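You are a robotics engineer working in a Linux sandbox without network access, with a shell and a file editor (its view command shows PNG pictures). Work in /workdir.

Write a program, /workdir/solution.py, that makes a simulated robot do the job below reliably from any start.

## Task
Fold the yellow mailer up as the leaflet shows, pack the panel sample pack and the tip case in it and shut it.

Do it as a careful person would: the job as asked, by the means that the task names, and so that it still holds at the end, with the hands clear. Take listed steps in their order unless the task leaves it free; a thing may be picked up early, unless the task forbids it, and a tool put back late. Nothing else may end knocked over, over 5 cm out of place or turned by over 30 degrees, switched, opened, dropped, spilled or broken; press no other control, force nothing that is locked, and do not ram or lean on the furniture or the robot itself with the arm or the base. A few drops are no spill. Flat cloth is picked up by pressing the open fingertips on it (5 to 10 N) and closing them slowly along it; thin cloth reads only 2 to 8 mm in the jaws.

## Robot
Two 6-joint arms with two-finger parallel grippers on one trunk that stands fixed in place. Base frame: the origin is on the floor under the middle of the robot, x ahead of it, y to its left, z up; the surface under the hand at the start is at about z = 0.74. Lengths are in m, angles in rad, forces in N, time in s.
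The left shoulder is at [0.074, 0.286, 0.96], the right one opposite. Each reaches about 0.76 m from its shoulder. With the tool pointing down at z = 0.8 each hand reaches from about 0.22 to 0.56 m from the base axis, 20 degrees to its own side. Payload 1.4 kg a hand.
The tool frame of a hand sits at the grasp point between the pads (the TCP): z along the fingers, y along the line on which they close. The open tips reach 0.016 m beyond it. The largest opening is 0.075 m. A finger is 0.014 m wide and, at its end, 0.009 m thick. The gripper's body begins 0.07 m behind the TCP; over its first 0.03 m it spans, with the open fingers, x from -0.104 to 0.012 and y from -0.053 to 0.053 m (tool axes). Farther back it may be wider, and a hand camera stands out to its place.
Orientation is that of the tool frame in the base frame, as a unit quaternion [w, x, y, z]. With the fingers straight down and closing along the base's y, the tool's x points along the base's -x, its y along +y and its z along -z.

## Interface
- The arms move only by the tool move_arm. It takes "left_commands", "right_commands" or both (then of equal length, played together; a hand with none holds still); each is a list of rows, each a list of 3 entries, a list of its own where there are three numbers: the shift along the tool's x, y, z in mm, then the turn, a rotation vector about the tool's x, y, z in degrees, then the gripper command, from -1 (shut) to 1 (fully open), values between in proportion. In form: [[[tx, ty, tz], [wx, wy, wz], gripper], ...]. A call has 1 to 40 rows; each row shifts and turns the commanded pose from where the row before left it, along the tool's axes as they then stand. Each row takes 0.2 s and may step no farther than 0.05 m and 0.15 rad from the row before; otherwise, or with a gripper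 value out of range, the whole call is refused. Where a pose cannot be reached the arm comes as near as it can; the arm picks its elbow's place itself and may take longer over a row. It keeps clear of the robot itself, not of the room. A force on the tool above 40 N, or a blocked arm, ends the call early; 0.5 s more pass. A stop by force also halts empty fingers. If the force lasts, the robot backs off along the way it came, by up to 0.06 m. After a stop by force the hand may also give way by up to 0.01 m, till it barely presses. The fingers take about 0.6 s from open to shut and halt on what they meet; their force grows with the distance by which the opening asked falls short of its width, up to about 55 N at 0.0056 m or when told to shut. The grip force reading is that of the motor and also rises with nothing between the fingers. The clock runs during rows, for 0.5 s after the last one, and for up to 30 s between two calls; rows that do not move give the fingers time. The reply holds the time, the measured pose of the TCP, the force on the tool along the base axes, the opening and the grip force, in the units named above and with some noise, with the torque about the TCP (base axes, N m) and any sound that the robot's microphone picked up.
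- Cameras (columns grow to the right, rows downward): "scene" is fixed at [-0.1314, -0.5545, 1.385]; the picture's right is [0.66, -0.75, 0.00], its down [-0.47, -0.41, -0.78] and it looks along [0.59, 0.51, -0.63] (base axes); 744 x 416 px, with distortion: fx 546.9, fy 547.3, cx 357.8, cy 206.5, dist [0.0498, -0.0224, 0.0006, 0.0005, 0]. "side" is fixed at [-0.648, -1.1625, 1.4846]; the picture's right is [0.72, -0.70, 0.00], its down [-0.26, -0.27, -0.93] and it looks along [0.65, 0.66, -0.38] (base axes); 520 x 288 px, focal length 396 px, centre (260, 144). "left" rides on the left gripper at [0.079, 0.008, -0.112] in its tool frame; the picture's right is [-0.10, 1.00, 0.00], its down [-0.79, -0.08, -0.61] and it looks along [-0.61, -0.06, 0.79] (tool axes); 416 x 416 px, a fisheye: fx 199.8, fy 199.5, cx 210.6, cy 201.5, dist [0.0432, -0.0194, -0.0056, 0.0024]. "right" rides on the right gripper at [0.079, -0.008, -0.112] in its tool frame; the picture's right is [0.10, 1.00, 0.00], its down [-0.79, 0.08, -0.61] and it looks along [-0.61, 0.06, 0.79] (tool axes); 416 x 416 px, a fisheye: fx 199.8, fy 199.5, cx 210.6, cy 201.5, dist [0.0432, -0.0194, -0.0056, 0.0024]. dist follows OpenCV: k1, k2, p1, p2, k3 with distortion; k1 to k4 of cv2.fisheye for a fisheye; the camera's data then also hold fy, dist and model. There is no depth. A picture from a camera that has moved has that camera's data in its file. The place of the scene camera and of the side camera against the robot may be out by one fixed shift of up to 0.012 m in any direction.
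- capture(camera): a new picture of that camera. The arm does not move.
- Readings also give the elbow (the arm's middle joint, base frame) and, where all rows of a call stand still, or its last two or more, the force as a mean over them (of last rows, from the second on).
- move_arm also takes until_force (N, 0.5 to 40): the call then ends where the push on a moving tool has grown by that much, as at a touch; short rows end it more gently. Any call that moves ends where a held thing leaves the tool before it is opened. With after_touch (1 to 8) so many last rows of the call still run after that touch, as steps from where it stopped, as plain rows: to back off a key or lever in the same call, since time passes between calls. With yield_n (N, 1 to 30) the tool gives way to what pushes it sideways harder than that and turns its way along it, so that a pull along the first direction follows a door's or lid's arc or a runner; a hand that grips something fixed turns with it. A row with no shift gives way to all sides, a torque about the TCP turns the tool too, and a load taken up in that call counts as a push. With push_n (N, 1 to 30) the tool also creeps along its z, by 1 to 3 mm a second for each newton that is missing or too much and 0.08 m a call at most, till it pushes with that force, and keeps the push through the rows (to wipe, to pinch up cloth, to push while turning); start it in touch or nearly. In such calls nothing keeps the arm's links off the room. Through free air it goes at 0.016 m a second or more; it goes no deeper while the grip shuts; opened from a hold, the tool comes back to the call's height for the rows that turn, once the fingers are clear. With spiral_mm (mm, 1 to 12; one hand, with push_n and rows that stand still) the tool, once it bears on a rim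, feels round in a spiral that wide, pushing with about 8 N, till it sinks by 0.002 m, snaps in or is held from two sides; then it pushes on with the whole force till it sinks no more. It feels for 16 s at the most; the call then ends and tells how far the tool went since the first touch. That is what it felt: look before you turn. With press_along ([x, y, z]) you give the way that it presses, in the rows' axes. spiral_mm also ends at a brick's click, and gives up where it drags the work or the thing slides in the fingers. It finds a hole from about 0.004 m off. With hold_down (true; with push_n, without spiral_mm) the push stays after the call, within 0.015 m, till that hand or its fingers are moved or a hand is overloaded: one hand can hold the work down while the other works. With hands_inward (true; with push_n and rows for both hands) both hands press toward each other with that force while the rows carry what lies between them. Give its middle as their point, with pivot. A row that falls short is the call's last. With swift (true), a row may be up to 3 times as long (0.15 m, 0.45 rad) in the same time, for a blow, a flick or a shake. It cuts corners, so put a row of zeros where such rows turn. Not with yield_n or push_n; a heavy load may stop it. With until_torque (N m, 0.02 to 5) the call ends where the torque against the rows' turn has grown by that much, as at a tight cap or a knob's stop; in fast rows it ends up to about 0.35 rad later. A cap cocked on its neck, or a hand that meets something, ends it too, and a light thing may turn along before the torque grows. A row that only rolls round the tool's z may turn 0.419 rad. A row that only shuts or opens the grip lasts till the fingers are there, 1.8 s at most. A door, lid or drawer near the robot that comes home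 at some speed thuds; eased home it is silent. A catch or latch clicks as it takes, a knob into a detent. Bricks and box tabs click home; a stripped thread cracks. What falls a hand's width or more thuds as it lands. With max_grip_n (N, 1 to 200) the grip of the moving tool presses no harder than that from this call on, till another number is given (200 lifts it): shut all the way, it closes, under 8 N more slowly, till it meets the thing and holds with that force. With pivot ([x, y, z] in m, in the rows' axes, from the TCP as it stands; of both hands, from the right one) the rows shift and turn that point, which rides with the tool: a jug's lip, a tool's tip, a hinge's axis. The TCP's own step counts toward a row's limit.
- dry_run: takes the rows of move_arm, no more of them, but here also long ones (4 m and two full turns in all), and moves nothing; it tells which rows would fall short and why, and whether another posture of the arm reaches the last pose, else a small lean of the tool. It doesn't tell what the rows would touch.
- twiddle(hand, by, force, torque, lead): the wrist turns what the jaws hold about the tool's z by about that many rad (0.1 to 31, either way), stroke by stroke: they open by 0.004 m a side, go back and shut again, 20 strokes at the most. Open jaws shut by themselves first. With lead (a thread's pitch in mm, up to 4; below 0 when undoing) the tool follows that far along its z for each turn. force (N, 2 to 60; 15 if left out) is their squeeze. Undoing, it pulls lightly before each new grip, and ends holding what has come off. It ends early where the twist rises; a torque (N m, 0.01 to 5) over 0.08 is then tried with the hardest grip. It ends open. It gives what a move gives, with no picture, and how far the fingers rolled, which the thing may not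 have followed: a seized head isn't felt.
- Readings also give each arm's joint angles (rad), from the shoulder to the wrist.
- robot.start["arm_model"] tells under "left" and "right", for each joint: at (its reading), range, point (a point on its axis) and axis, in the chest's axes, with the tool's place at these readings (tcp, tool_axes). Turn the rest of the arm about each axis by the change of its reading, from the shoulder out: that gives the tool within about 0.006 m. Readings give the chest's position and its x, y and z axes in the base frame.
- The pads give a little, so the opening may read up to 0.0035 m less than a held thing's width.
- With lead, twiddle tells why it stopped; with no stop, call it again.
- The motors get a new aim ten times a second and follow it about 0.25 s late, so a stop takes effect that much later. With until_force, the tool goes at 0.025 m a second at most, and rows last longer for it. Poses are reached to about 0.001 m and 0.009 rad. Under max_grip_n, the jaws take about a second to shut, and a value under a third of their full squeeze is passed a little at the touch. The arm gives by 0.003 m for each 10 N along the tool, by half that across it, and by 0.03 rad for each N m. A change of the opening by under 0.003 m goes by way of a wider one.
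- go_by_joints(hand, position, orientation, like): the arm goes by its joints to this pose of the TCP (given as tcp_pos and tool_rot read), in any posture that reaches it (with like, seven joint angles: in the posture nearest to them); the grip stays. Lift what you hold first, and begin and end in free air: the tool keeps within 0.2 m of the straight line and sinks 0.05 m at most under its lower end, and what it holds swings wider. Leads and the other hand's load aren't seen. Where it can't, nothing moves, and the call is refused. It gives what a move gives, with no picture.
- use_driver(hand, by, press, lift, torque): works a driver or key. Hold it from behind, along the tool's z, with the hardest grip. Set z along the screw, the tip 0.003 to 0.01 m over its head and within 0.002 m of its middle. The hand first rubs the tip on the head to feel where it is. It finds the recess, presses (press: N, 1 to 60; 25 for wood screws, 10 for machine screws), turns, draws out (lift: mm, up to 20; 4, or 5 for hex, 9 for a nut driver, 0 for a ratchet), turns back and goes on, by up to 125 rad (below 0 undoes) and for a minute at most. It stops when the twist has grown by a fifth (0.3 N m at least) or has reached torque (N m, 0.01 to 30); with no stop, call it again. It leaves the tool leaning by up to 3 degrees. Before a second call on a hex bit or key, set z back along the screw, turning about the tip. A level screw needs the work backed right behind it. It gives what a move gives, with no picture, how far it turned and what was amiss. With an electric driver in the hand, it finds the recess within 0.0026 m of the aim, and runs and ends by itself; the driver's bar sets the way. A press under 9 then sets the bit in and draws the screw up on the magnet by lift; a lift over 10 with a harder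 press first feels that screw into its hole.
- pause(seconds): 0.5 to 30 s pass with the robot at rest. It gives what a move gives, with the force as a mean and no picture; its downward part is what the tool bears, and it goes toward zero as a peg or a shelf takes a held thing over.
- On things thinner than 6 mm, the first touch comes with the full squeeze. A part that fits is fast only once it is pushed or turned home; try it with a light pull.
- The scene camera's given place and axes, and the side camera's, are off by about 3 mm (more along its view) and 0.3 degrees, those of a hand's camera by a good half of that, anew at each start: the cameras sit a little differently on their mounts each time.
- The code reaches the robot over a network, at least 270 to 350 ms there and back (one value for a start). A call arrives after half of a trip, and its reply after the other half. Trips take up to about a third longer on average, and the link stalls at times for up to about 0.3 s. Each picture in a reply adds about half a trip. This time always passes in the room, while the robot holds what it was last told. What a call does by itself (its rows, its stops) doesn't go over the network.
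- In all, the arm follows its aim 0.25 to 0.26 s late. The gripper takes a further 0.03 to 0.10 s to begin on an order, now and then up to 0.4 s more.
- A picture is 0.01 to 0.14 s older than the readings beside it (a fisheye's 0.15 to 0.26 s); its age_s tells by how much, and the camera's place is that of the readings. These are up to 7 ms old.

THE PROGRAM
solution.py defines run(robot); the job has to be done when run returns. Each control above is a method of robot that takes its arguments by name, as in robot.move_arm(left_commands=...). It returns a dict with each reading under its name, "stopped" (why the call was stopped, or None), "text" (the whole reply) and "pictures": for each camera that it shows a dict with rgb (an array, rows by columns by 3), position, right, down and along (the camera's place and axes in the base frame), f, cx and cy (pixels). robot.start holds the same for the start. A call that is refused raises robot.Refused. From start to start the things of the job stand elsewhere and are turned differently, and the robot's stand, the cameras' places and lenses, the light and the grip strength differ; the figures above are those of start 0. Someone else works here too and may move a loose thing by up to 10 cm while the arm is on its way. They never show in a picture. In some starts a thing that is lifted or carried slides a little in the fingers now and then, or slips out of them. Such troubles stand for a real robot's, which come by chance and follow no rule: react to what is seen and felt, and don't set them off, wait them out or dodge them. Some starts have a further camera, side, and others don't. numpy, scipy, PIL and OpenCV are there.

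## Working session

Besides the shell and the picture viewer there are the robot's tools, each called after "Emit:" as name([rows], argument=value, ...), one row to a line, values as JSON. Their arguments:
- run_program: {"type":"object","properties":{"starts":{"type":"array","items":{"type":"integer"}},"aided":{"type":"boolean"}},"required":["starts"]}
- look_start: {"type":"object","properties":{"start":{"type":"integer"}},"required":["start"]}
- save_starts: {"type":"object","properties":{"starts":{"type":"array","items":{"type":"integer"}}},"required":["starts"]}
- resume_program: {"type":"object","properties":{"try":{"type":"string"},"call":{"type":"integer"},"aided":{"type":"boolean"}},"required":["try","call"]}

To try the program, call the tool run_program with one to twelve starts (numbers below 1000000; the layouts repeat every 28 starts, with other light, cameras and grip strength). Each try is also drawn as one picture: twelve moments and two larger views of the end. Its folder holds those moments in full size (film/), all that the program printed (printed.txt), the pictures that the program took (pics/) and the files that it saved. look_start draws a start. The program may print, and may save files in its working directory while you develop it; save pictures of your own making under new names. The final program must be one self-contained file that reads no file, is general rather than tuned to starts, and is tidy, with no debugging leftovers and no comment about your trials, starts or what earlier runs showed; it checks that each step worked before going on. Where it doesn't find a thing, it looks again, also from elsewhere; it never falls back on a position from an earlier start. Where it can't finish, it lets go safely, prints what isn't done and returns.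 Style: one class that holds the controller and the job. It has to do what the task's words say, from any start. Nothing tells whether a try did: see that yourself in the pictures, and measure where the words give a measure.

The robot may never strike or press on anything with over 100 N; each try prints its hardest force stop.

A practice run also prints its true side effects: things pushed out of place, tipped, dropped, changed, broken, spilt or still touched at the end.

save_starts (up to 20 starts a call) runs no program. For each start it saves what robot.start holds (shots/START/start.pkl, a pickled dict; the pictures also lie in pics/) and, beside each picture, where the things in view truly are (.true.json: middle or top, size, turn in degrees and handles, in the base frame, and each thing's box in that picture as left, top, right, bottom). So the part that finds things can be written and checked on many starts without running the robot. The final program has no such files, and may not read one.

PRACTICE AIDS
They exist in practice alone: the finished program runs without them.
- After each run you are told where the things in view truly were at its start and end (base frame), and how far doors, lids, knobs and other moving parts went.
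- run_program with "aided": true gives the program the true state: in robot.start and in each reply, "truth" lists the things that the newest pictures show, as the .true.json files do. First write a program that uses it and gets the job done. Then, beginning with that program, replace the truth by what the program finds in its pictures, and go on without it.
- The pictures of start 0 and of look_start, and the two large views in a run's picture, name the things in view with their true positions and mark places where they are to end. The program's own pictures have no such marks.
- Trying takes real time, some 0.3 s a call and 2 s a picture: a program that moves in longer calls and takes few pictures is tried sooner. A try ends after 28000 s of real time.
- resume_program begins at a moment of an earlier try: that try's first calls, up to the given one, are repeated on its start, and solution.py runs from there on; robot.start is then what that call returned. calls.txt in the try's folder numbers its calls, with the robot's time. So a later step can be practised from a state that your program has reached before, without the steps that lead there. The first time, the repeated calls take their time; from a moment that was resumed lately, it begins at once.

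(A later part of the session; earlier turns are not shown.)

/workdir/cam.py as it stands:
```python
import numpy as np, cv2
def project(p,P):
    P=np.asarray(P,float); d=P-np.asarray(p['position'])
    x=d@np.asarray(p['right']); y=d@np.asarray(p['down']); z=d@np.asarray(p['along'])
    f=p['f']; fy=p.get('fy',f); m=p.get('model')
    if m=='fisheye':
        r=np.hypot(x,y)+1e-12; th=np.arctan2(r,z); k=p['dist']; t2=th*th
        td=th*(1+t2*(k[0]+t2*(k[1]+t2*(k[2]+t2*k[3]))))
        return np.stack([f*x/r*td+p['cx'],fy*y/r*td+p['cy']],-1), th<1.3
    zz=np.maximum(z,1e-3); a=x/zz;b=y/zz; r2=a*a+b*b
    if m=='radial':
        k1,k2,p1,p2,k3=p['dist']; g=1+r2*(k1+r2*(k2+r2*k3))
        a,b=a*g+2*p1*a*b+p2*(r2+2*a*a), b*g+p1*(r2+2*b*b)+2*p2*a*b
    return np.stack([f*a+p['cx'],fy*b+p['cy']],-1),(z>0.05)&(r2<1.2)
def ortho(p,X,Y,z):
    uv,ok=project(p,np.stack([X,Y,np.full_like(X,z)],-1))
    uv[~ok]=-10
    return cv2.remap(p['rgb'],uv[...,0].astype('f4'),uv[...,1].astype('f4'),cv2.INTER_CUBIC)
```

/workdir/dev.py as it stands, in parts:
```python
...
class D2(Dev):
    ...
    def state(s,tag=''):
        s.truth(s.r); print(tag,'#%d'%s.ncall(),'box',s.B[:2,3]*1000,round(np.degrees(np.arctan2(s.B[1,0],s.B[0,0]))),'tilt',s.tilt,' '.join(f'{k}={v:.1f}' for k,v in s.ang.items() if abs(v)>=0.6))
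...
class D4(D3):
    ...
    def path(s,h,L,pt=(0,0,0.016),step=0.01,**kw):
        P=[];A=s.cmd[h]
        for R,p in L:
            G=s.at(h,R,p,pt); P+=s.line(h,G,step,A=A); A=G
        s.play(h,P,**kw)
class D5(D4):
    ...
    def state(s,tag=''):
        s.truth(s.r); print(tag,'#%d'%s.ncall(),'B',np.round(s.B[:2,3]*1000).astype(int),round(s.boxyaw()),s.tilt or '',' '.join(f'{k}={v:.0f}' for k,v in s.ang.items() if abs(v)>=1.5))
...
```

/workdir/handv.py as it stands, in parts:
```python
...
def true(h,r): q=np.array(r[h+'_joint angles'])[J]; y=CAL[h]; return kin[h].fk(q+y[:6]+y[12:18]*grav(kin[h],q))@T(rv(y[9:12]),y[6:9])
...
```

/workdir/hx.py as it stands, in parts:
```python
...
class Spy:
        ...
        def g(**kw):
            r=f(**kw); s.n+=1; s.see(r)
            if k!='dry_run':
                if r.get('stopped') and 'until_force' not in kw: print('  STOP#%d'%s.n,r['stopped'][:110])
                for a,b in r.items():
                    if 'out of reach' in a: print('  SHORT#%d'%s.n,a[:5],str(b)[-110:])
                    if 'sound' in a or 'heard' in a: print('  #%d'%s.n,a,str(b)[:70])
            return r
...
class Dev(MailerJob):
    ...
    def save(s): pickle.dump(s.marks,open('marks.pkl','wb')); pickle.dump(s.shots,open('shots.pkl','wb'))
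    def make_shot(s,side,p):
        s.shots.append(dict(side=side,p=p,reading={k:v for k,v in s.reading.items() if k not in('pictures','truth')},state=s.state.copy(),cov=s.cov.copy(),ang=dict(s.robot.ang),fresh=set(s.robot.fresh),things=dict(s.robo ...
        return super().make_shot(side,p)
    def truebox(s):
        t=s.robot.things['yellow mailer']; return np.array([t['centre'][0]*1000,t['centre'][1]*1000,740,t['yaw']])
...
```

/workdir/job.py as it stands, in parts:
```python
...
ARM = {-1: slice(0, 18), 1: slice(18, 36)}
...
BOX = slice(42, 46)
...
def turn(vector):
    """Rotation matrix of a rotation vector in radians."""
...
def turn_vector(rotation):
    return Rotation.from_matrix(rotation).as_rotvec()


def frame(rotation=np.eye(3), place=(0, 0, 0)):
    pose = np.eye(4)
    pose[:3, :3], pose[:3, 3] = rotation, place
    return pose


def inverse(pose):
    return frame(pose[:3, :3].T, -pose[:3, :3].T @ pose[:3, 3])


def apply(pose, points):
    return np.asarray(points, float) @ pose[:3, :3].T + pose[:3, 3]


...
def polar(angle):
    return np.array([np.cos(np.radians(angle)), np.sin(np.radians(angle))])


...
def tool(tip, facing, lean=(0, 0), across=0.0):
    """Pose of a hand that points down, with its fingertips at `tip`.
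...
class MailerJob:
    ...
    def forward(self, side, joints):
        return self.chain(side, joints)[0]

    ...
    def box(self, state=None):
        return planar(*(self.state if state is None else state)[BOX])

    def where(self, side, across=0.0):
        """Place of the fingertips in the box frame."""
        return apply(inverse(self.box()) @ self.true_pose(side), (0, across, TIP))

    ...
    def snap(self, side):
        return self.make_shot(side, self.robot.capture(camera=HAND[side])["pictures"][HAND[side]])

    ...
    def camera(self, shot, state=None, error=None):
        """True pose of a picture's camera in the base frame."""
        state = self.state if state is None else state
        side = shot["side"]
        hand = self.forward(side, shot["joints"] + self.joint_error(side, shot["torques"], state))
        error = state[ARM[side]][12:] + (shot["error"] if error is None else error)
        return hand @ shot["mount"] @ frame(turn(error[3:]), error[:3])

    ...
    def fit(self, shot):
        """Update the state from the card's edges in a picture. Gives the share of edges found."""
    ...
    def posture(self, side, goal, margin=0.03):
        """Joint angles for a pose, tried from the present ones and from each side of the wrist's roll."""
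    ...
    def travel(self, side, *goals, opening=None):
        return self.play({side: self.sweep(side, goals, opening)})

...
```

View /workdir/v/a.png

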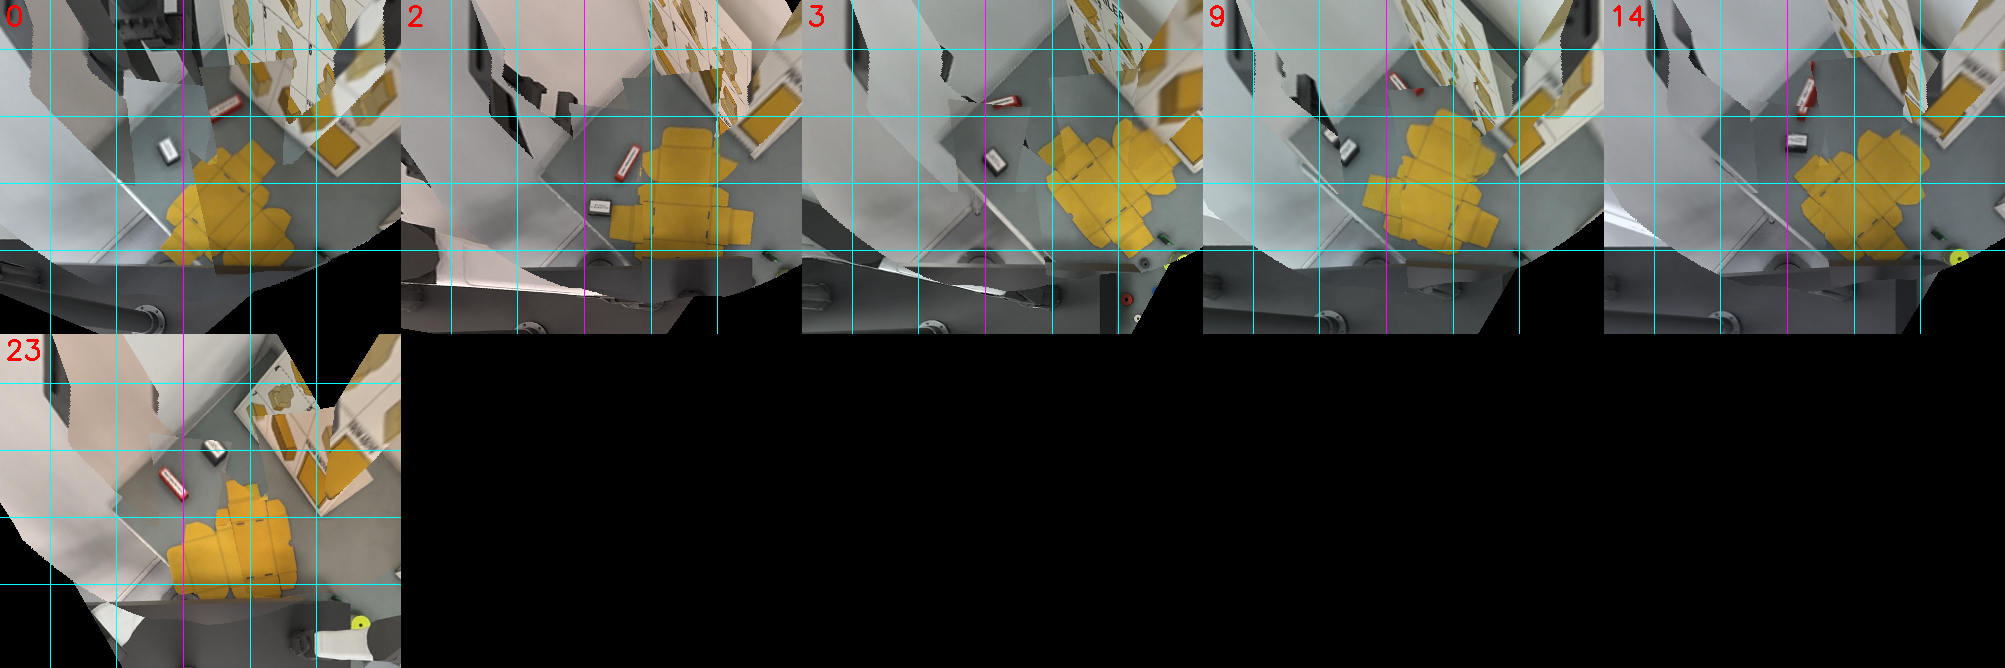

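```bash
cd /workdir && cat > solution.py <<'E'
import sys; sys.path.insert(0,'/workdir')
from hx import *
def run(robot):
  d=Dev(robot)
  d.state[BOX]=d.truebox(); rng=np.random.default_rng(1)
  try:
    for side in (1,-1):
        d.travel(-side,tool((300,330*side,1000),180))
        sh=d.arms[side]['points'][0]; n=0; last=None
        while n<30:
            tip=apply(d.box(),(rng.uniform(-150,150),rng.uniform(-60,150),rng.uniform(50,140)))
            h=np.degrees(np.arctan2(*(sh-tip)[1::-1]))
            ln=polar(h+rng.uniform(-120,120))*rng.uniform(0,45); g=tool(tip,h+rng.uniform(-100,100),ln)
            if n%6==5: g=last
            cam=apply(g,(79,0,-112)); wr=apply(g,(0,0,-200))
            if d.posture(side,g,.1)[1]>1 or min(tip[0],cam[0],wr[0])<230 or cam[2]<830 or apply(g,(-104,0,-70))[2]<800: continue
            look=g[:3,:3]@(-.61,0,.79); hit=cam+look*(740-cam[2])/min(look[2],-.1); hb=apply(inverse(d.box()),hit)
            if abs(hb[0])>170 or not -90<hb[1]<200: continue
            if n%6==3: last=g
            try: d.travel(side,g,opening=75)
            except robot.Refused as e: print(e); continue
            d.snap(side); n+=1
        d.travel(side,tool((300,-330*side,1000),180))
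  finally: d.save()
E
python - <<'E'
import json
print(json.load(open('/workdir/shots/9/pics/000_scene.true.json')) if 0 else open(__import__('glob').glob('/workdir/shots/9/pics/*right.true.json')[0]).read()[:700])
E
```

```text
{"time_s": 0.0, "things": [{"name": "yellow mailer", "centre": [0.316, -0.138, 0.741], "size": [0.176, 0.108, 0.003], "yaw": -108.0, "tilt": 0, "foot_top_z": [0.74, 0.743], "box": [172, 87, 287, 181]}, {"name": "panel sample pack", "centre": [0.489, 0.114, 0.749], "size": [0.066, 0.044, 0.018], "yaw": -43.0, "tilt": 0, "foot_top_z": [0.74, 0.758], "box": [300, 214, 326, 238]}, {"name": "yellow mailer inside", "top": [0.319, -0.139, 0.743], "size": [0.132, 0.081], "yaw": -108.0}, {"name": "tip case", "centre": [0.663, -0.067, 0.748], "size": [0.104, 0.026, 0.017], "yaw": 39.0, "tilt": 0, "foot_top_z": [0.74, 0.757], "box": [214, 251, 238, 277]}, {"name": "yellow mailer left front ear", "centr
```

Emit:
run_program(starts=[9,18], aided=true)

```text
start 9: the program ran to its end; ended at 265 s after 124 calls; force stops 0; side effects: none; picture: runs/033_start9/film.png
truly, at the start (base frame, m): yellow mailer middle [0.316, -0.138, 0.741], turned -108.0 degrees; panel sample pack middle [0.489, 0.114, 0.749], turned -43.0 degrees; yellow mailer inside top [0.319, -0.139, 0.743], turned -108.0 degrees; tip case middle [0.663, -0.067, 0.748], turned 39.0 degrees; yellow mailer left front ear middle [0.271, -0.009, 0.741], turned to -0.0 degrees (shut 90.0, open 0.0); yellow mailer left inner wall middle [0.372, 0.037, 0.741], turned to 0.0 degrees (shut 90.0, open 0.0); yellow mailer left wall top middle [0.362, 0.006, 0.741], turned to 0.0 degrees (shut 90.0, open 0.0); yellow mailer left outer wall middle [0.352, -0.025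, 0.741], turned to -0.0 degrees (shut 90.0, open 0.0); yellow mailer right outer wall middle [0.28, -0.25, 0.741], turned to -0.0 degrees (shut 90.0, open 0.0); yellow mailer front wall middle [0.236, -0.112, 0.741], turned to 0.0 degrees (shut 90.0, open 0.0); yellow mailer right front ear middle [0.204, -0.216, 0.741], turned to -0.0 degrees (shut 90.0, open 0.0); yellow mailer back wall middle [0.395, -0.163, 0.741], turned to -0.0 degrees (shut 90.0, open 0.0); yellow mailer right wall top middle [0.27, -0.281, 0.741], turned to 0.0 degrees (shut 90.0, open 0.0); yellow mailer right back ear middle [0.361, -0.266, 0.741], turned to 0.0 degrees (shut 90.0, open 0.0); yellow mailer right inner wall middle [0.26, -0.312, 0.741], turned to 0.0 degrees (shut 90.0, open 0.0); yellow mailer left back ear middle [0.427, -0.059, 0.741], turned to 0.0 degrees (shut 90.0, open 0.0)
truly, at the end (base frame, m): yellow mailer middle [0.316, -0.138, 0.741], turned -108.0 degrees; panel sample pack middle [0.489, 0.114, 0.749], turned -43.0 degrees; yellow mailer inside top [0.319, -0.139, 0.743], turned -108.0 degrees; tip case middle [0.663, -0.067, 0.748], turned 39.0 degrees; yellow mailer right inner wall middle [0.26, -0.312, 0.741], turned to 0.0 degrees (shut 90.0, open 0.0); yellow mailer right wall top middle [0.27, -0.281, 0.741], turned to 0.0 degrees (shut 90.0, open 0.0); yellow mailer right outer wall middle [0.28, -0.25, 0.741], turned to -0.0 degrees (shut 90.0, open 0.0); yellow mailer right back ear middle [0.361, -0.266, 0.741], turned to 0.0 degrees (shut 90.0, open 0.0); driver card middle [0.191, -0.424, 0.76], turned -130.0 degrees; yellow mailer right front ear middle [0.204, -0.216, 0.741], turned to -0.0 degrees (shut 90.0, open 0.0); yellow mailer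 right lid wing middle [0.444, -0.282, 0.741], turned to 0.0 degrees (shut 90.0, open 0.0); brake nut middle [0.117, -0.371, 0.747], turned -135.0 degrees; yellow mailer back wall middle [0.395, -0.163, 0.741], turned to -0.0 degrees (shut 90.0, open 0.0); wire spool middle [0.124, -0.477, 0.757], turned -135.0 degrees; yellow mailer lid middle [0.473, -0.188, 0.741], turned to -0.0 degrees (shut 90.0, open 0.0); yellow mailer front wall middle [0.236, -0.112, 0.741], turned to 0.0 degrees (shut 90.0, open 0.0)
truly, parts that move: yellow mailer left front ear turns from 90 (shut) to 0 (open) degrees: -0 at the start, -0 to -0 on the way, -0 at the end; yellow mailer left inner wall turns from 90 (shut) to 0 (open) degrees: 0 at the start, 0 to 0 on the way, 0 at the end; yellow mailer left wall top turns from 90 (shut) to 0 (open) degrees: 0 at the start, 0 to 0 on the way, 0 at the end; yellow mailer left outer wall turns from 90 (shut) to 0 (open) degrees: -0 at the start, -0 to -0 on the way, -0 at the end; yellow mailer right outer wall turns from 90 (shut) to 0 (open) degrees: -0 at the start, -0 to -0 on the way, -0 at the end; yellow mailer front wall turns from 90 (shut) to 0 (open) degrees: 0 at the start, 0 to 0 on the way, 0 at the end; yellow mailer right front ear turns from 90 (shut) to 0 (open) degrees: -0 at the start, -0 to -0 on the way, -0 at the end; yellow mailer back wall turns from 90 (shut) to 0 (open) degrees: -0 at the start, -0 to -0 on the way, -0 at the end
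  STOP#64 stopped in row 3 (left hand): the arm was blocked; the commanded pose is now the measured one
  SHORT#108 left  row 15 (row 15: the arm would meet the other arm; short by 0.006 m and 0.052 rad)
  STOP#124 stopped in row 16 (left hand): the arm was blocked (forearm on something outside); the commanded pose is now t

start 18: the program ran to its end; ended at 261 s after 124 calls; force stops 0; side effects: none; picture: runs/033_start18/film.png
truly, at the start (base frame, m): yellow mailer middle [0.314, -0.193, 0.741], turned -93.0 degrees; panel sample pack middle [0.445, 0.128, 0.749], turned -23.0 degrees; yellow mailer inside top [0.318, -0.193, 0.743], turned -93.0 degrees; tip case middle [0.557, -0.006, 0.748], turned -94.0 degrees; yellow mailer left inner wall middle [0.324, -0.01, 0.741], turned to 0.0 degrees (shut 90.0, open 0.0); yellow mailer left wall top middle [0.322, -0.042, 0.741], turned to 0.0 degrees (shut 90.0, open 0.0); yellow mailer back wall middle [0.398, -0.197, 0.741], turned to -0.0 degrees (shut 90.0, open 0.0); yellow mailer right outer wall middle [0.308, -0.311, 0.741], turned to -0.0 degrees (shut 90.0, open 0.0); yellow mailer left front ear middle [0.238, -0.08, 0.741], turned to -0.0 degrees (shut 90.0, open 0.0); yellow mailer left outer wall middle [0.321, -0.075, 0.741], turned to -0.0 degrees (shut 90.0, open 0.0); yellow mailer front wall middle [0.231, -0.188, 0.741], turned to 0.0 degrees (shut 90.0, open 0.0); yellow mailer right back ear middle [0.391, -0.306, 0.741], turned to 0.0 degrees (shut 90.0, open 0.0); yellow mailer right wall top middle [0.306, -0.344, 0.741], turned to 0.0 degrees (shut 90.0, open 0.0); yellow mailer right front ear middle [0.227, -0.297, 0.741], turned to -0.0 degrees (shut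 90.0, open 0.0); yellow mailer right inner wall middle [0.305, -0.376, 0.741], turned to 0.0 degrees (shut 90.0, open 0.0); yellow mailer lid middle [0.48, -0.202, 0.741], turned to -0.0 degrees (shut 90.0, open 0.0)
truly, at the end (base frame, m): yellow mailer middle [0.314, -0.193, 0.741], turned -93.0 degrees; panel sample pack middle [0.445, 0.128, 0.749], turned -23.0 degrees; yellow mailer inside top [0.318, -0.193, 0.743], turned -93.0 degrees; tip case middle [0.557, -0.006, 0.748], turned -94.0 degrees; yellow mailer right wall top middle [0.306, -0.344, 0.741], turned to 0.0 degrees (shut 90.0, open 0.0); yellow mailer right outer wall middle [0.308, -0.311, 0.741], turned to -0.0 degrees (shut 90.0, open 0.0); yellow mailer right inner wall middle [0.305, -0.376, 0.741], turned to 0.0 degrees (shut 90.0, open 0.0); yellow mailer right front ear middle [0.227, -0.297, 0.741], turned to -0.0 degrees (shut 90.0, open 0.0); yellow mailer right back ear middle [0.391, -0.306, 0.741], turned to 0.0 degrees (shut 90.0, open 0.0); yellow mailer front wall middle [0.231, -0.188, 0.741], turned to 0.0 degrees (shut 90.0, open 0.0); yellow mailer left inner wall middle [0.324, -0.01, 0.741], turned to 0.0 degrees (shut 90.0, open 0.0); yellow mailer back wall middle [0.398, -0.197, 0.741], turned to -0.0 degrees (shut 90.0, open 0.0); driver card middle [0.156, -0.46, 0.76], turned -130.0 degrees; yellow mailer right lid wing middle [0.475, -0.3, 0.741], turned to 0.0 degrees (shut 90.0, open 0.0); yellow mailer left wall top middle [0.322, -0.042, 0.741], turned to 0.0 degrees (shut 90.0, open 0.0); yellow mailer lid middle [0.48, -0.202, 0.741], turned to -0.0 degrees (shut 90.0, open 0.0)
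truly, parts that move: yellow mailer left inner wall turns from 90 (shut) to 0 (open) degrees: 0 at the start, 0 to 0 on the way, 0 at the end; yellow mailer left wall top turns from 90 (shut) to 0 (open) degrees: 0 at the start, 0 to 0 on the way, 0 at the end; yellow mailer back wall turns from 90 (shut) to 0 (open) degrees: -0 at the start, -0 to -0 on the way, -0 at the end; yellow mailer right outer wall turns from 90 (shut) to 0 (open) degrees: -0 at the start, -0 to -0 on the way, -0 at the end; yellow mailer left front ear turns from 90 (shut) to 0 (open) degrees: -0 at the start, -0 to -0 on the way, -0 at the end; yellow mailer left outer wall turns from 90 (shut) to 0 (open) degrees: -0 at the start, -0 to -0 on the way, -0 at the end; yellow mailer front wall turns from 90 (shut) to 0 (open) degrees: 0 at the start, 0 to 0 on the way, 0 at the end; yellow mailer right back ear turns from 90 (shut) to 0 (open) degrees: 0 at the start, 0 to 0 on the way, 0 at the end
  STOP#1 stopped in row 11 (left hand): the arm was blocked (forearm on something outside); the commanded pose is now t
  STOP#124 stopped in row 13 (left hand): the arm was blocked (forearm on something outside); the commanded pose is now t
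```

View /workdir/runs/033_start18/film.png

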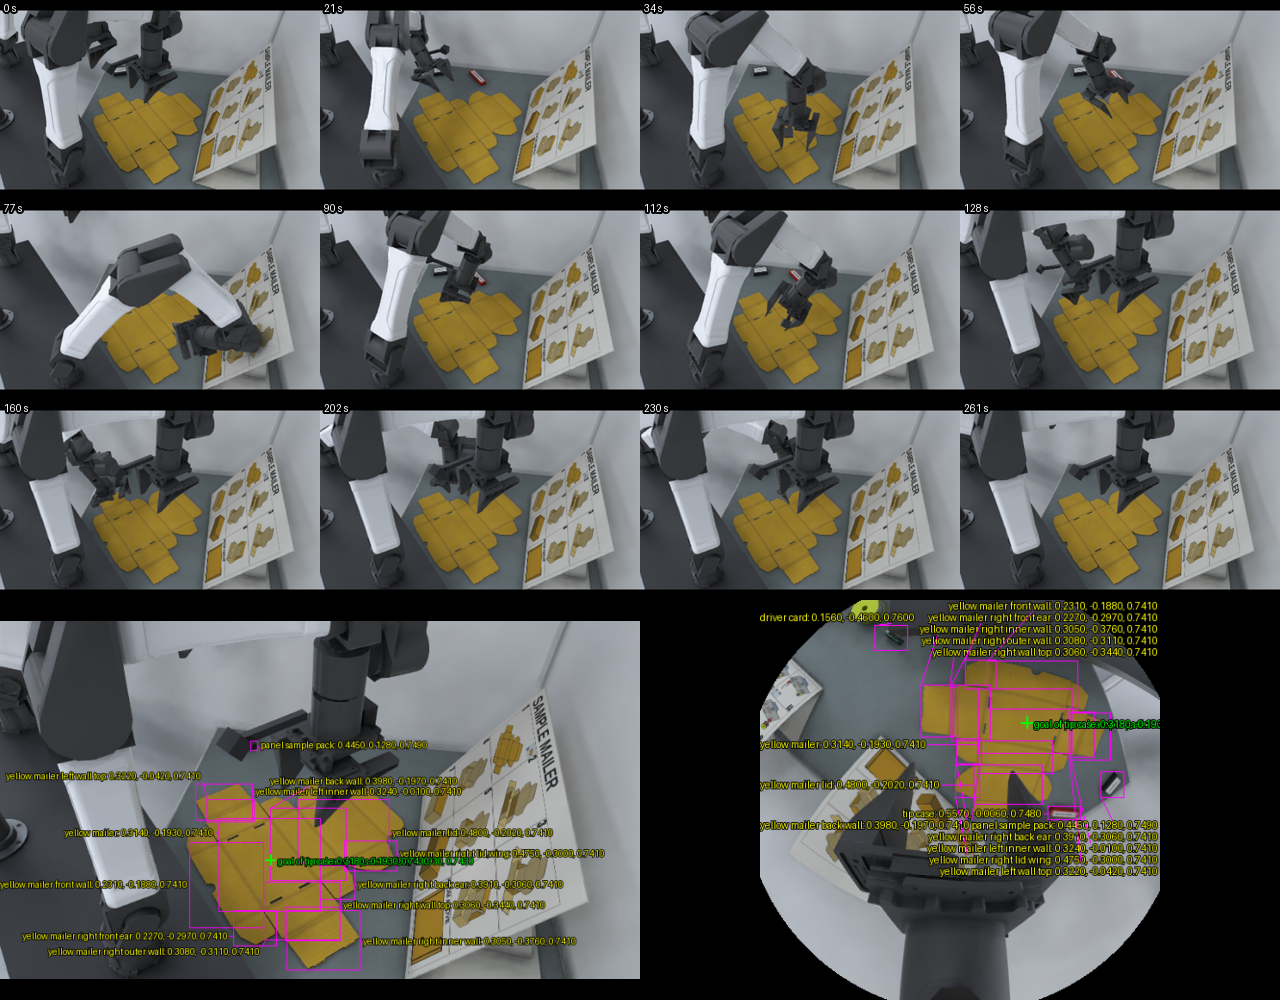

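```bash
cd /workdir && head -5 runs/033_start18/calls.txt | cut -c1-400; ls shots/*/pics/*side.png | tr '\n' ' '
```

```text
1 3.0 s move_arm
2 5.2 s move_arm
3 5.6 s capture
4 8.3 s move_arm
5 8.7 s capture
shots/0/pics/000_side.png shots/1/pics/000_side.png shots/10/pics/000_side.png shots/11/pics/000_side.png shots/12/pics/000_side.png shots/13/pics/000_side.png shots/14/pics/000_side.png shots/15/pics/000_side.png shots/16/pics/000_side.png shots/17/pics/000_side.png shots/18/pics/000_side.png shots/19/pics/000_side.png shots/2/pics/000_side.png shots/20/pics/000_side.png shots/21/pics/000_side.png shots/22/pics/000_side.png shots/23/pics/000_side.png shots/24/pics/000_side.png shots/25/pics/000_side.png shots/26/pics/000_side.png shots/27/pics/000_side.png shots/28/pics/000_side.png shots/29/pics/000_side.png shots/3/pics/000_side.png shots/4/pics/000_side.png shots/5/pics/000_side.png shots/6/pics/000_side.png shots/8/pics/000_side.png shots/9/pics/000_side.png 
```

```bash
cd /workdir && python - <<'E'
import cv2,numpy as np
ims=[cv2.resize(cv2.imread(f'shots/{n}/pics/000_side.png'),None,fx=1.4,fy=1.4) for n in (18,9,3,6)]
cv2.imwrite('v/a.png',np.vstack([np.hstack(ims[:2]),np.hstack(ims[2:])]))
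E
```

```text
(no output)
```

View /workdir/v/a.png

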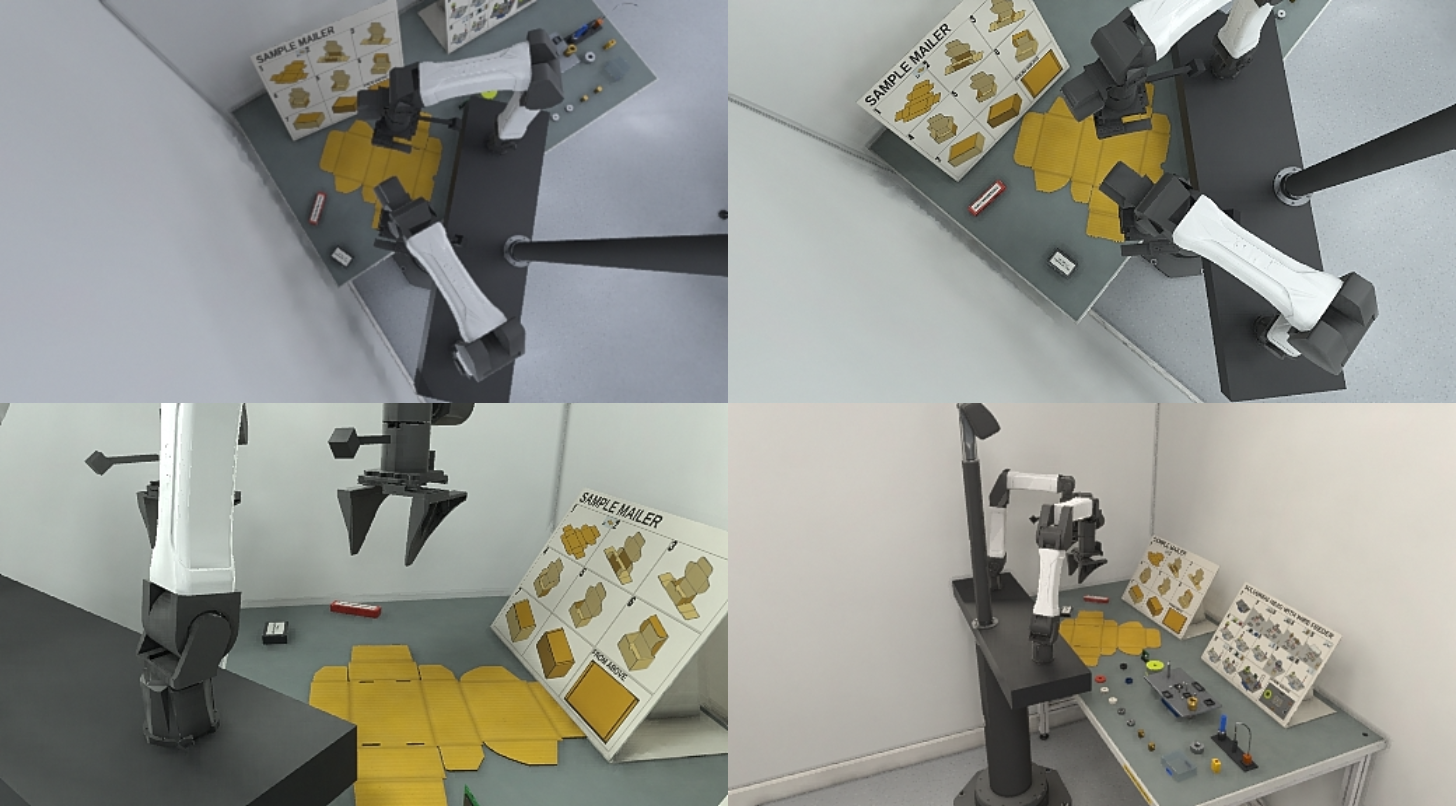

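```bash
cd /workdir && cat > t3.py <<'E'
from hx import *
import pickle
L=pickle.load(open('runs/007_start6/log.pkl','rb'))
for r in sys.argv[1:]:
  SH_=pickle.load(open(glob.glob(f'runs/{r}*/shots.pkl')[0],'rb'))
  j=MailerJob(types.SimpleNamespace(start=L[0][1])); j.arms=SH_[0]['arms']
  for s in (1,-1):
    for i in range(6): j.cov[ARM[s].start+i,ARM[s].start+i]=.04**2
  t=SH_[0]['things']['yellow mailer']; b=np.array([t['centre'][0]*1000,t['centre'][1]*1000,740,t['yaw']]); j.state[BOX]=b
  for i in range(4): j.cov[BOX.start+i,BOX.start+i]=1e-4
  cov0=j.cov.copy(); D={1:[],-1:[]}; j.mounts=SH_[-1]['mounts']
  for rep in range(2):
   for S in SH_:
    j.reading=S['reading']; side=S['side']; s=j.make_shot(side,S['p'])
    if rep==0: j.fit(s); continue
    st,cv=j.state.copy(),j.cov.copy(); a=ARM[side].start
    for i in range(3): j.cov[a+12+i,a+12+i]+=25; j.cov[a+15+i,a+15+i]+=.02**2
    f=j.fit(s); C=j.camera(s)@inverse(s['mount']); M=j.forward(side,s['joints']); sd=np.sqrt(np.diag(j.cov))[a+12:a+18]
    if f>.6: D[side].append((s['joints'],s['torques'],C,M,sd,f))
    j.state,j.cov=st,cv
  pickle.dump((D,j.arms),open(f'cal_{r}.pkl','wb')); print(r,len(D[1]),len(D[-1]))
E
python t3.py 033_start9 033_start18
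cat > t4.py <<'E'
from hx import *
from scipy.optimize import least_squares
L=pickle.load(open('runs/007_start6/log.pkl','rb')); j=MailerJob(types.SimpleNamespace(start=L[0][1]))
np.set_printoptions(precision=2)
for r in ('033_start9','033_start18'):
  D,j.arms=pickle.load(open(f'cal_{r}.pkl','rb'))
  for side in D:
    dd=D[side]; dp=np.array([(C-M)[:3,3] for q,tq,C,M,sd,f in dd]); dr=np.array([np.degrees(turn_vector(M[:3,:3].T@C[:3,:3])) for q,tq,C,M,sd,f in dd])
    print(r,side,'dp',dp.mean(0),dp.std(0),'dR tool',dr.mean(0),dr.std(0))
    for name,bk,ms in (('base',0,1),('sign',1,1),('mount',1,6)):
      sig=np.r_[[.05]*6,[1e-4,.004,.004,.02,.02,1e-4],[1.5*ms]*3,[.003*ms]*3,[.01*bk+1e-6]*6,[1e-6]*3]
      def res(y):
        R=[]; prev=dd[0][0]
        for q,tq,C,M,sd,f in dd:
            b=np.where(np.abs(tq)>.05,np.tanh(tq/.1),0); b[0]=np.sign(q-prev)[0]; b[5]=np.sign(q-prev)[5]; prev=q
            G=j.forward(side,q+y[:6]+y[6:12]*tq+y[18:24]*b)@frame(turn(y[15:18]),y[12:15]); cam=(79,0,-112)
            R.append(np.r_[(apply(C,cam)-apply(G,cam))/1.2,turn_vector(C[:3,:3]@G[:3,:3].T)/.006])
        return np.r_[np.ravel(R),y/sig]
      o=least_squares(res,np.zeros(27),x_scale=sig,loss='soft_l1',f_scale=2); e=o.fun[:-27].reshape(-1,6)
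      print('  ',name,'rms',np.sqrt((e**2).mean(0))*([1.2]*3+[.344]*3),'off',(o.x[:6]*57.3).round(1),'sag',(o.x[7:11]*1e3).round(1),'mt',o.x[12:15].round(1),(o.x[15:18]*57.3).round(1),'bk',(o.x[18:24]*57.3).round(1) if bk else '')
E
python t4.py
```

```text
033_start9 30 30
033_start18 30 30
033_start9 1 dp [ 2.09 -6.69 -3.62] [2.38 5.16 3.37] dR tool [ 0.68  1.58 -3.34] [2.95 1.21 1.08]
   base rms [2.32 3.93 1.28 0.32 0.29 0.17] off [-0.9  3.8 -5.2  5.1  0.4 -4.6] sag [-2.9  6.2  9.3 -7.1] mt [-1.8  3.   4.8] [ 0.2 -0.2 -0. ] bk 
   sign rms [2.24 3.3  1.26 0.32 0.29 0.24] off [-0.9  3.8 -5.1  5.   0.4 -4.6] sag [ -2.9   6.2   8.6 -16. ] mt [-1.6  3.1  4.6] [ 0.2 -0.1 -0. ] bk [-0.3  0.1 -0.2  0.   0.2 -0. ]
   mount rms [2.29 3.23 1.23 0.33 0.28 0.24] off [-1.   3.6 -5.2  5.2  0.4 -4.1] sag [ -2.8   6.2   9.3 -12.8] mt [-1.8  2.8  5.4] [ 0.2 -0.2 -0.5] bk [-0.3  0.1 -0.2  0.   0.1 -0. ]
033_start9 -1 dp [ 1.71  0.45 -5.38] [1.75 2.61 2.33] dR tool [-0.48  0.36  3.09] [0.83 0.54 0.35]
   base rms [0.81 1.05 1.04 0.18 0.15 0.17] off [ 0.1  1.2 -0.7  0.9  0.5 -3.1] sag [-0.2 -1.9  8.4  8.1] mt [-1.2  0.9  1.4] [-0.1 -0.   0. ] bk 
   sign rms [0.86 1.01 1.01 0.17 0.14 0.16] off [ 0.2  1.2 -0.6  0.8  0.5 -3.1] sag [-0.2 -2.3  5.9 -4.6] mt [-1.3  0.9  1. ] [-0.1 -0.   0. ] bk [-0.   0.  -0.   0.2  0.2  0. ]
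   mount rms [0.85 1.02 1.01 0.17 0.13 0.15] off [ 0.1  1.2 -0.6  0.8  0.5 -2.8] sag [-0.1 -2.1  6.2 -4.1] mt [-1.4  1.2  1.3] [-0.2 -0.   0.3] bk [-0.   0.  -0.   0.2  0.2  0. ]
033_start18 1 dp [ 1.33 -1.19 -0.79] [1.84 3.37 1.43] dR tool [-0.24  0.93  1.53] [1.44 0.64 0.47]
   base rms [1.48 2.75 0.67 0.17 0.15 0.15] off [-0.4  1.7 -2.7  2.7 -0.1  1.1] sag [-1.   2.4 13.7 -3.2] mt [-1.9 -0.   2.2] [ 0. -0.  0.] bk 
   sign rms [1.37 2.37 0.65 0.16 0.15 0.23] off [-0.4  1.7 -2.5  2.6 -0.1  1.1] sag [ -1.    2.4  12.8 -15.4] mt [-1.8  0.2  1.9] [ 0. -0.  0.] bk [-0.2  0.1 -0.1  0.   0.2  0.1]
   mount rms [1.38 2.35 0.65 0.16 0.15 0.23] off [-0.4  1.5 -2.6  2.7 -0.1  1. ] sag [ -0.9   2.4  13.6 -14.7] mt [-1.9  0.3  2.6] [ 0.  -0.   0.1] bk [-0.2  0.1 -0.1  0.   0.2  0.1]
033_start18 -1 dp [ 0.21  0.74 -4.23] [1.2  1.39 1.86] dR tool [-1.11  0.3   1.02] [0.86 1.83 0.24]
   base rms [0.99 0.64 1.62 0.19 0.18 0.23] off [ 0.6  1.4 -0.7 -0.6  2.4 -0.4] sag [-1.   2.2  4.6  1.5] mt [ 1.3 -1.5 -1.8] [0. 0. 0.] bk 
   sign rms [0.98 0.63 1.59 0.2  0.16 0.22] off [ 0.6  1.3 -0.7 -0.7  2.4 -0.4] sag [ -1.    2.2   3.8 -11.3] mt [ 1.2 -1.5 -1.9] [0. 0. 0.] bk [-0.   0.1 -0.   0.1  0.2  0. ]
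   mount rms [0.97 0.63 1.59 0.2  0.16 0.23] off [ 0.6  1.4 -0.7 -0.7  2.4 -0.4] sag [ -1.1   2.1   3.2 -11.4] mt [ 1.3 -1.5 -2.3] [0.  0.  0.1] bk [-0.   0.1 -0.   0.1  0.2 -0. ]
```

```bash
cd /workdir && cat > t4.py <<'E'
from hx import *
from scipy.optimize import least_squares
L=pickle.load(open('runs/007_start6/log.pkl','rb')); j=MailerJob(types.SimpleNamespace(start=L[0][1]))
np.set_printoptions(precision=2)
for r in ('033_start9','033_start18'):
  D,j.arms=pickle.load(open(f'cal_{r}.pkl','rb'))
  for side in D:
    dd=D[side]; print(r,side); qm=np.mean([d[0] for d in dd],0)
    for name in ('shift','rot','gain','shift+rot+gain'):
      sig=np.r_[[.05]*6,[1e-4,.004,.004,.02,.02,1e-4],[1.5]*3,[.003]*3,[30 if 'shift' in name else 1e-4]*3,[.05 if 'rot' in name else 1e-7]*3,[.03 if 'gain' in name else 1e-7]*6]
      def res(y):
        R=[]; B=frame(place=j.arms[side]['points'][0])@frame(turn(y[21:24]),y[18:21])@frame(place=-j.arms[side]['points'][0])
        for q,tq,C,M,sd,f in dd:
            G=B@j.forward(side,q+y[:6]+y[6:12]*tq+y[24:30]*(q-qm))@frame(turn(y[15:18]),y[12:15]); cam=(79,0,-112)
            R.append(np.r_[(apply(C,cam)-apply(G,cam))/1.2,turn_vector(C[:3,:3]@G[:3,:3].T)/.006])
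        return np.r_[np.ravel(R),y/sig]
      o=least_squares(res,np.zeros(30),x_scale=sig,loss='soft_l1',f_scale=2); e=o.fun[:-30].reshape(-1,6)
      print('  ',name,'rms',np.sqrt((e**2).mean(0))*([1.2]*3+[.344]*3),'off',(o.x[:6]*57.3).round(1),'sag',(o.x[7:11]*1e3).round(0),'mt',o.x[12:15].round(1),o.x[18:21].round(0) if 'shift' in name else '',(o.x[21:24]*57.3).round(1) if 'rot' in name else '',(o.x[24:]*100).round(1) if 'gain' in name else '')
E
python t4.py
```

```text
033_start9 1
   shift rms [1.05 1.16 0.99 0.3  0.21 0.16] off [-0.3  0.2 -0.8  3.3  0.5 -4. ] sag [-0.  6.  7. -3.] mt [-1.3  2.6  0.8] [15.  2. -2.]  
   rot rms [2.19 4.03 0.94 0.3  0.32 0.18] off [-0.5  3.8 -4.8  5.  -0.1 -4.6] sag [ -3.   4.  10. -12.] mt [-1.6  2.8  4.7]  [-0.6 -0.1 -0.5] 
   gain rms [1.5  1.35 1.27 0.31 0.32 0.59] off [-0.8  2.4 -5.3  4.4  0.4 -4.4] sag [1. 8. 8. 4.] mt [-1.9  2.8  1.4]   [-3.7 -2.2  1.1  1.   0.7  0.1]
   shift+rot+gain rms [0.72 0.8  0.34 0.13 0.16 0.17] off [-0.1  0.9 -0.2  4.1 -0.1 -4. ] sag [-1.  1. -7.  2.] mt [-1.2  2.8 -0.2] [15.  1. -7.] [-0.4 -1.  -0.1] [-0.8 -0.2 -1.5 -2.8 -0.   0. ]
033_start9 -1
   shift rms [0.61 0.77 1.1  0.16 0.13 0.17] off [ 0.3  0.4 -0.2  0.9  0.6 -2.9] sag [ 0. -1.  6.  8.] mt [-1.1  1.   0.2] [ 2. -1. -3.]  
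   rot rms [0.68 0.8  0.57 0.18 0.12 0.13] off [ 0.   1.2 -1.1  0.9 -0.  -3. ] sag [-1. -0.  7.  4.] mt [-1.2  1.3  1.4]  [ 0.7 -0.2 -0. ] 
   gain rms [0.74 0.83 1.05 0.18 0.16 0.18] off [ 0.2  1.  -1.4  0.9  0.6 -3.1] sag [0. 0. 7. 2.] mt [-1.4  0.9  1. ]   [-0.6  0.   0.6  0.2 -0.4  0. ]
   shift+rot+gain rms [0.57 0.61 0.51 0.12 0.09 0.11] off [ 0.2  1.1 -0.7  0.8 -0.1 -2.7] sag [-1.  0.  6.  2.] mt [-1.2  1.4  0.5] [ 4.  0. -2.] [ 0.4 -0.7 -0.2] [-0.3  0.2  0.2  0.2 -0.4 -0.1]
033_start18 1
   shift rms [0.66 0.77 0.53 0.18 0.15 0.15] off [ 0.1 -0.5  0.7  1.2 -0.1  1.5] sag [ 0.  1. 13.  1.] mt [-1.6  0.1 -0.1] [10. -0.  0.]  
   rot rms [1.48 2.75 0.55 0.17 0.17 0.14] off [-0.2  1.8 -2.7  2.6 -0.3  1.1] sag [-1.  3. 13. -5.] mt [-1.9 -0.1  2. ]  [-0.2 -0.  -0.2] 
   gain rms [1.16 1.34 0.63 0.18 0.16 0.39] off [-0.3  0.7 -2.5  2.3 -0.1  1.1] sag [ 2.  3. 11.  3.] mt [-1.8 -0.   0.5]   [-1.9 -1.5  0.7  0.2  0.3 -0. ]
   shift+rot+gain rms [0.6  0.7  0.41 0.1  0.14 0.13] off [ 0.   0.1  1.   1.3 -0.3  1.5] sag [-0. -0.  9.  1.] mt [-1.5  0.2 -0.4] [11. -0. -1.] [-0.1 -0.5  0. ] [ 0.  -0.2 -0.8 -1.  -0.4 -0.1]
033_start18 -1
   shift rms [0.81 0.59 1.62 0.13 0.16 0.22] off [ 0.2  0.5 -0.3 -0.6  2.2 -0.8] sag [-1.  3.  3.  2.] mt [ 1.2 -1.7 -2.2] [-2. -4. -2.]  
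   rot rms [0.74 0.51 0.65 0.12 0.1  0.12] off [ 0.3  0.5  0.1 -0.6  1.2 -0.2] sag [ 0. -0.  5.  1.] mt [ 1.2 -0.9 -1.6]  [ 0.8 -1.  -0.3] 
   gain rms [0.92 0.67 1.43 0.19 0.18 0.22] off [ 0.6 -1.9 -0.5 -0.4  2.4 -0.4] sag [ 4.  1.  2. -2.] mt [ 1.5 -1.5 -1.4]   [ 0.4 -2.3  0.6  0.  -0.2 -0.1]
   shift+rot+gain rms [0.67 0.47 0.62 0.11 0.1  0.1 ] off [ 0.2 -0.4  0.1 -0.2  1.3 -0.3] sag [ 2.  0. -1. -0.] mt [ 1.1 -1.1 -1.9] [ 0. -2. -2.] [ 0.3 -1.3 -0.2] [ 0.  -0.6  0.1 -0.4 -0.5 -0.1]
```

```bash
cd /workdir
python - <<'E'
import json,glob,collections
C=collections.defaultdict(dict)
for n in range(28):
    for f in glob.glob(f'shots/{n}/pics/*.true.json'):
        for t in json.load(open(f))['things']:
            if 'mailer' not in t['name']: C[t['name']][n]=t
print({k:len(v) for k,v in C.items()})
E
python ov.py 1 2 5 8 10 11 12 13 15 17 20 21 24 26 27
```

```text
{'panel sample pack': 27, 'tip case': 27, 'leaflet': 2, 'brake nut': 2, 'driver card': 1}
```

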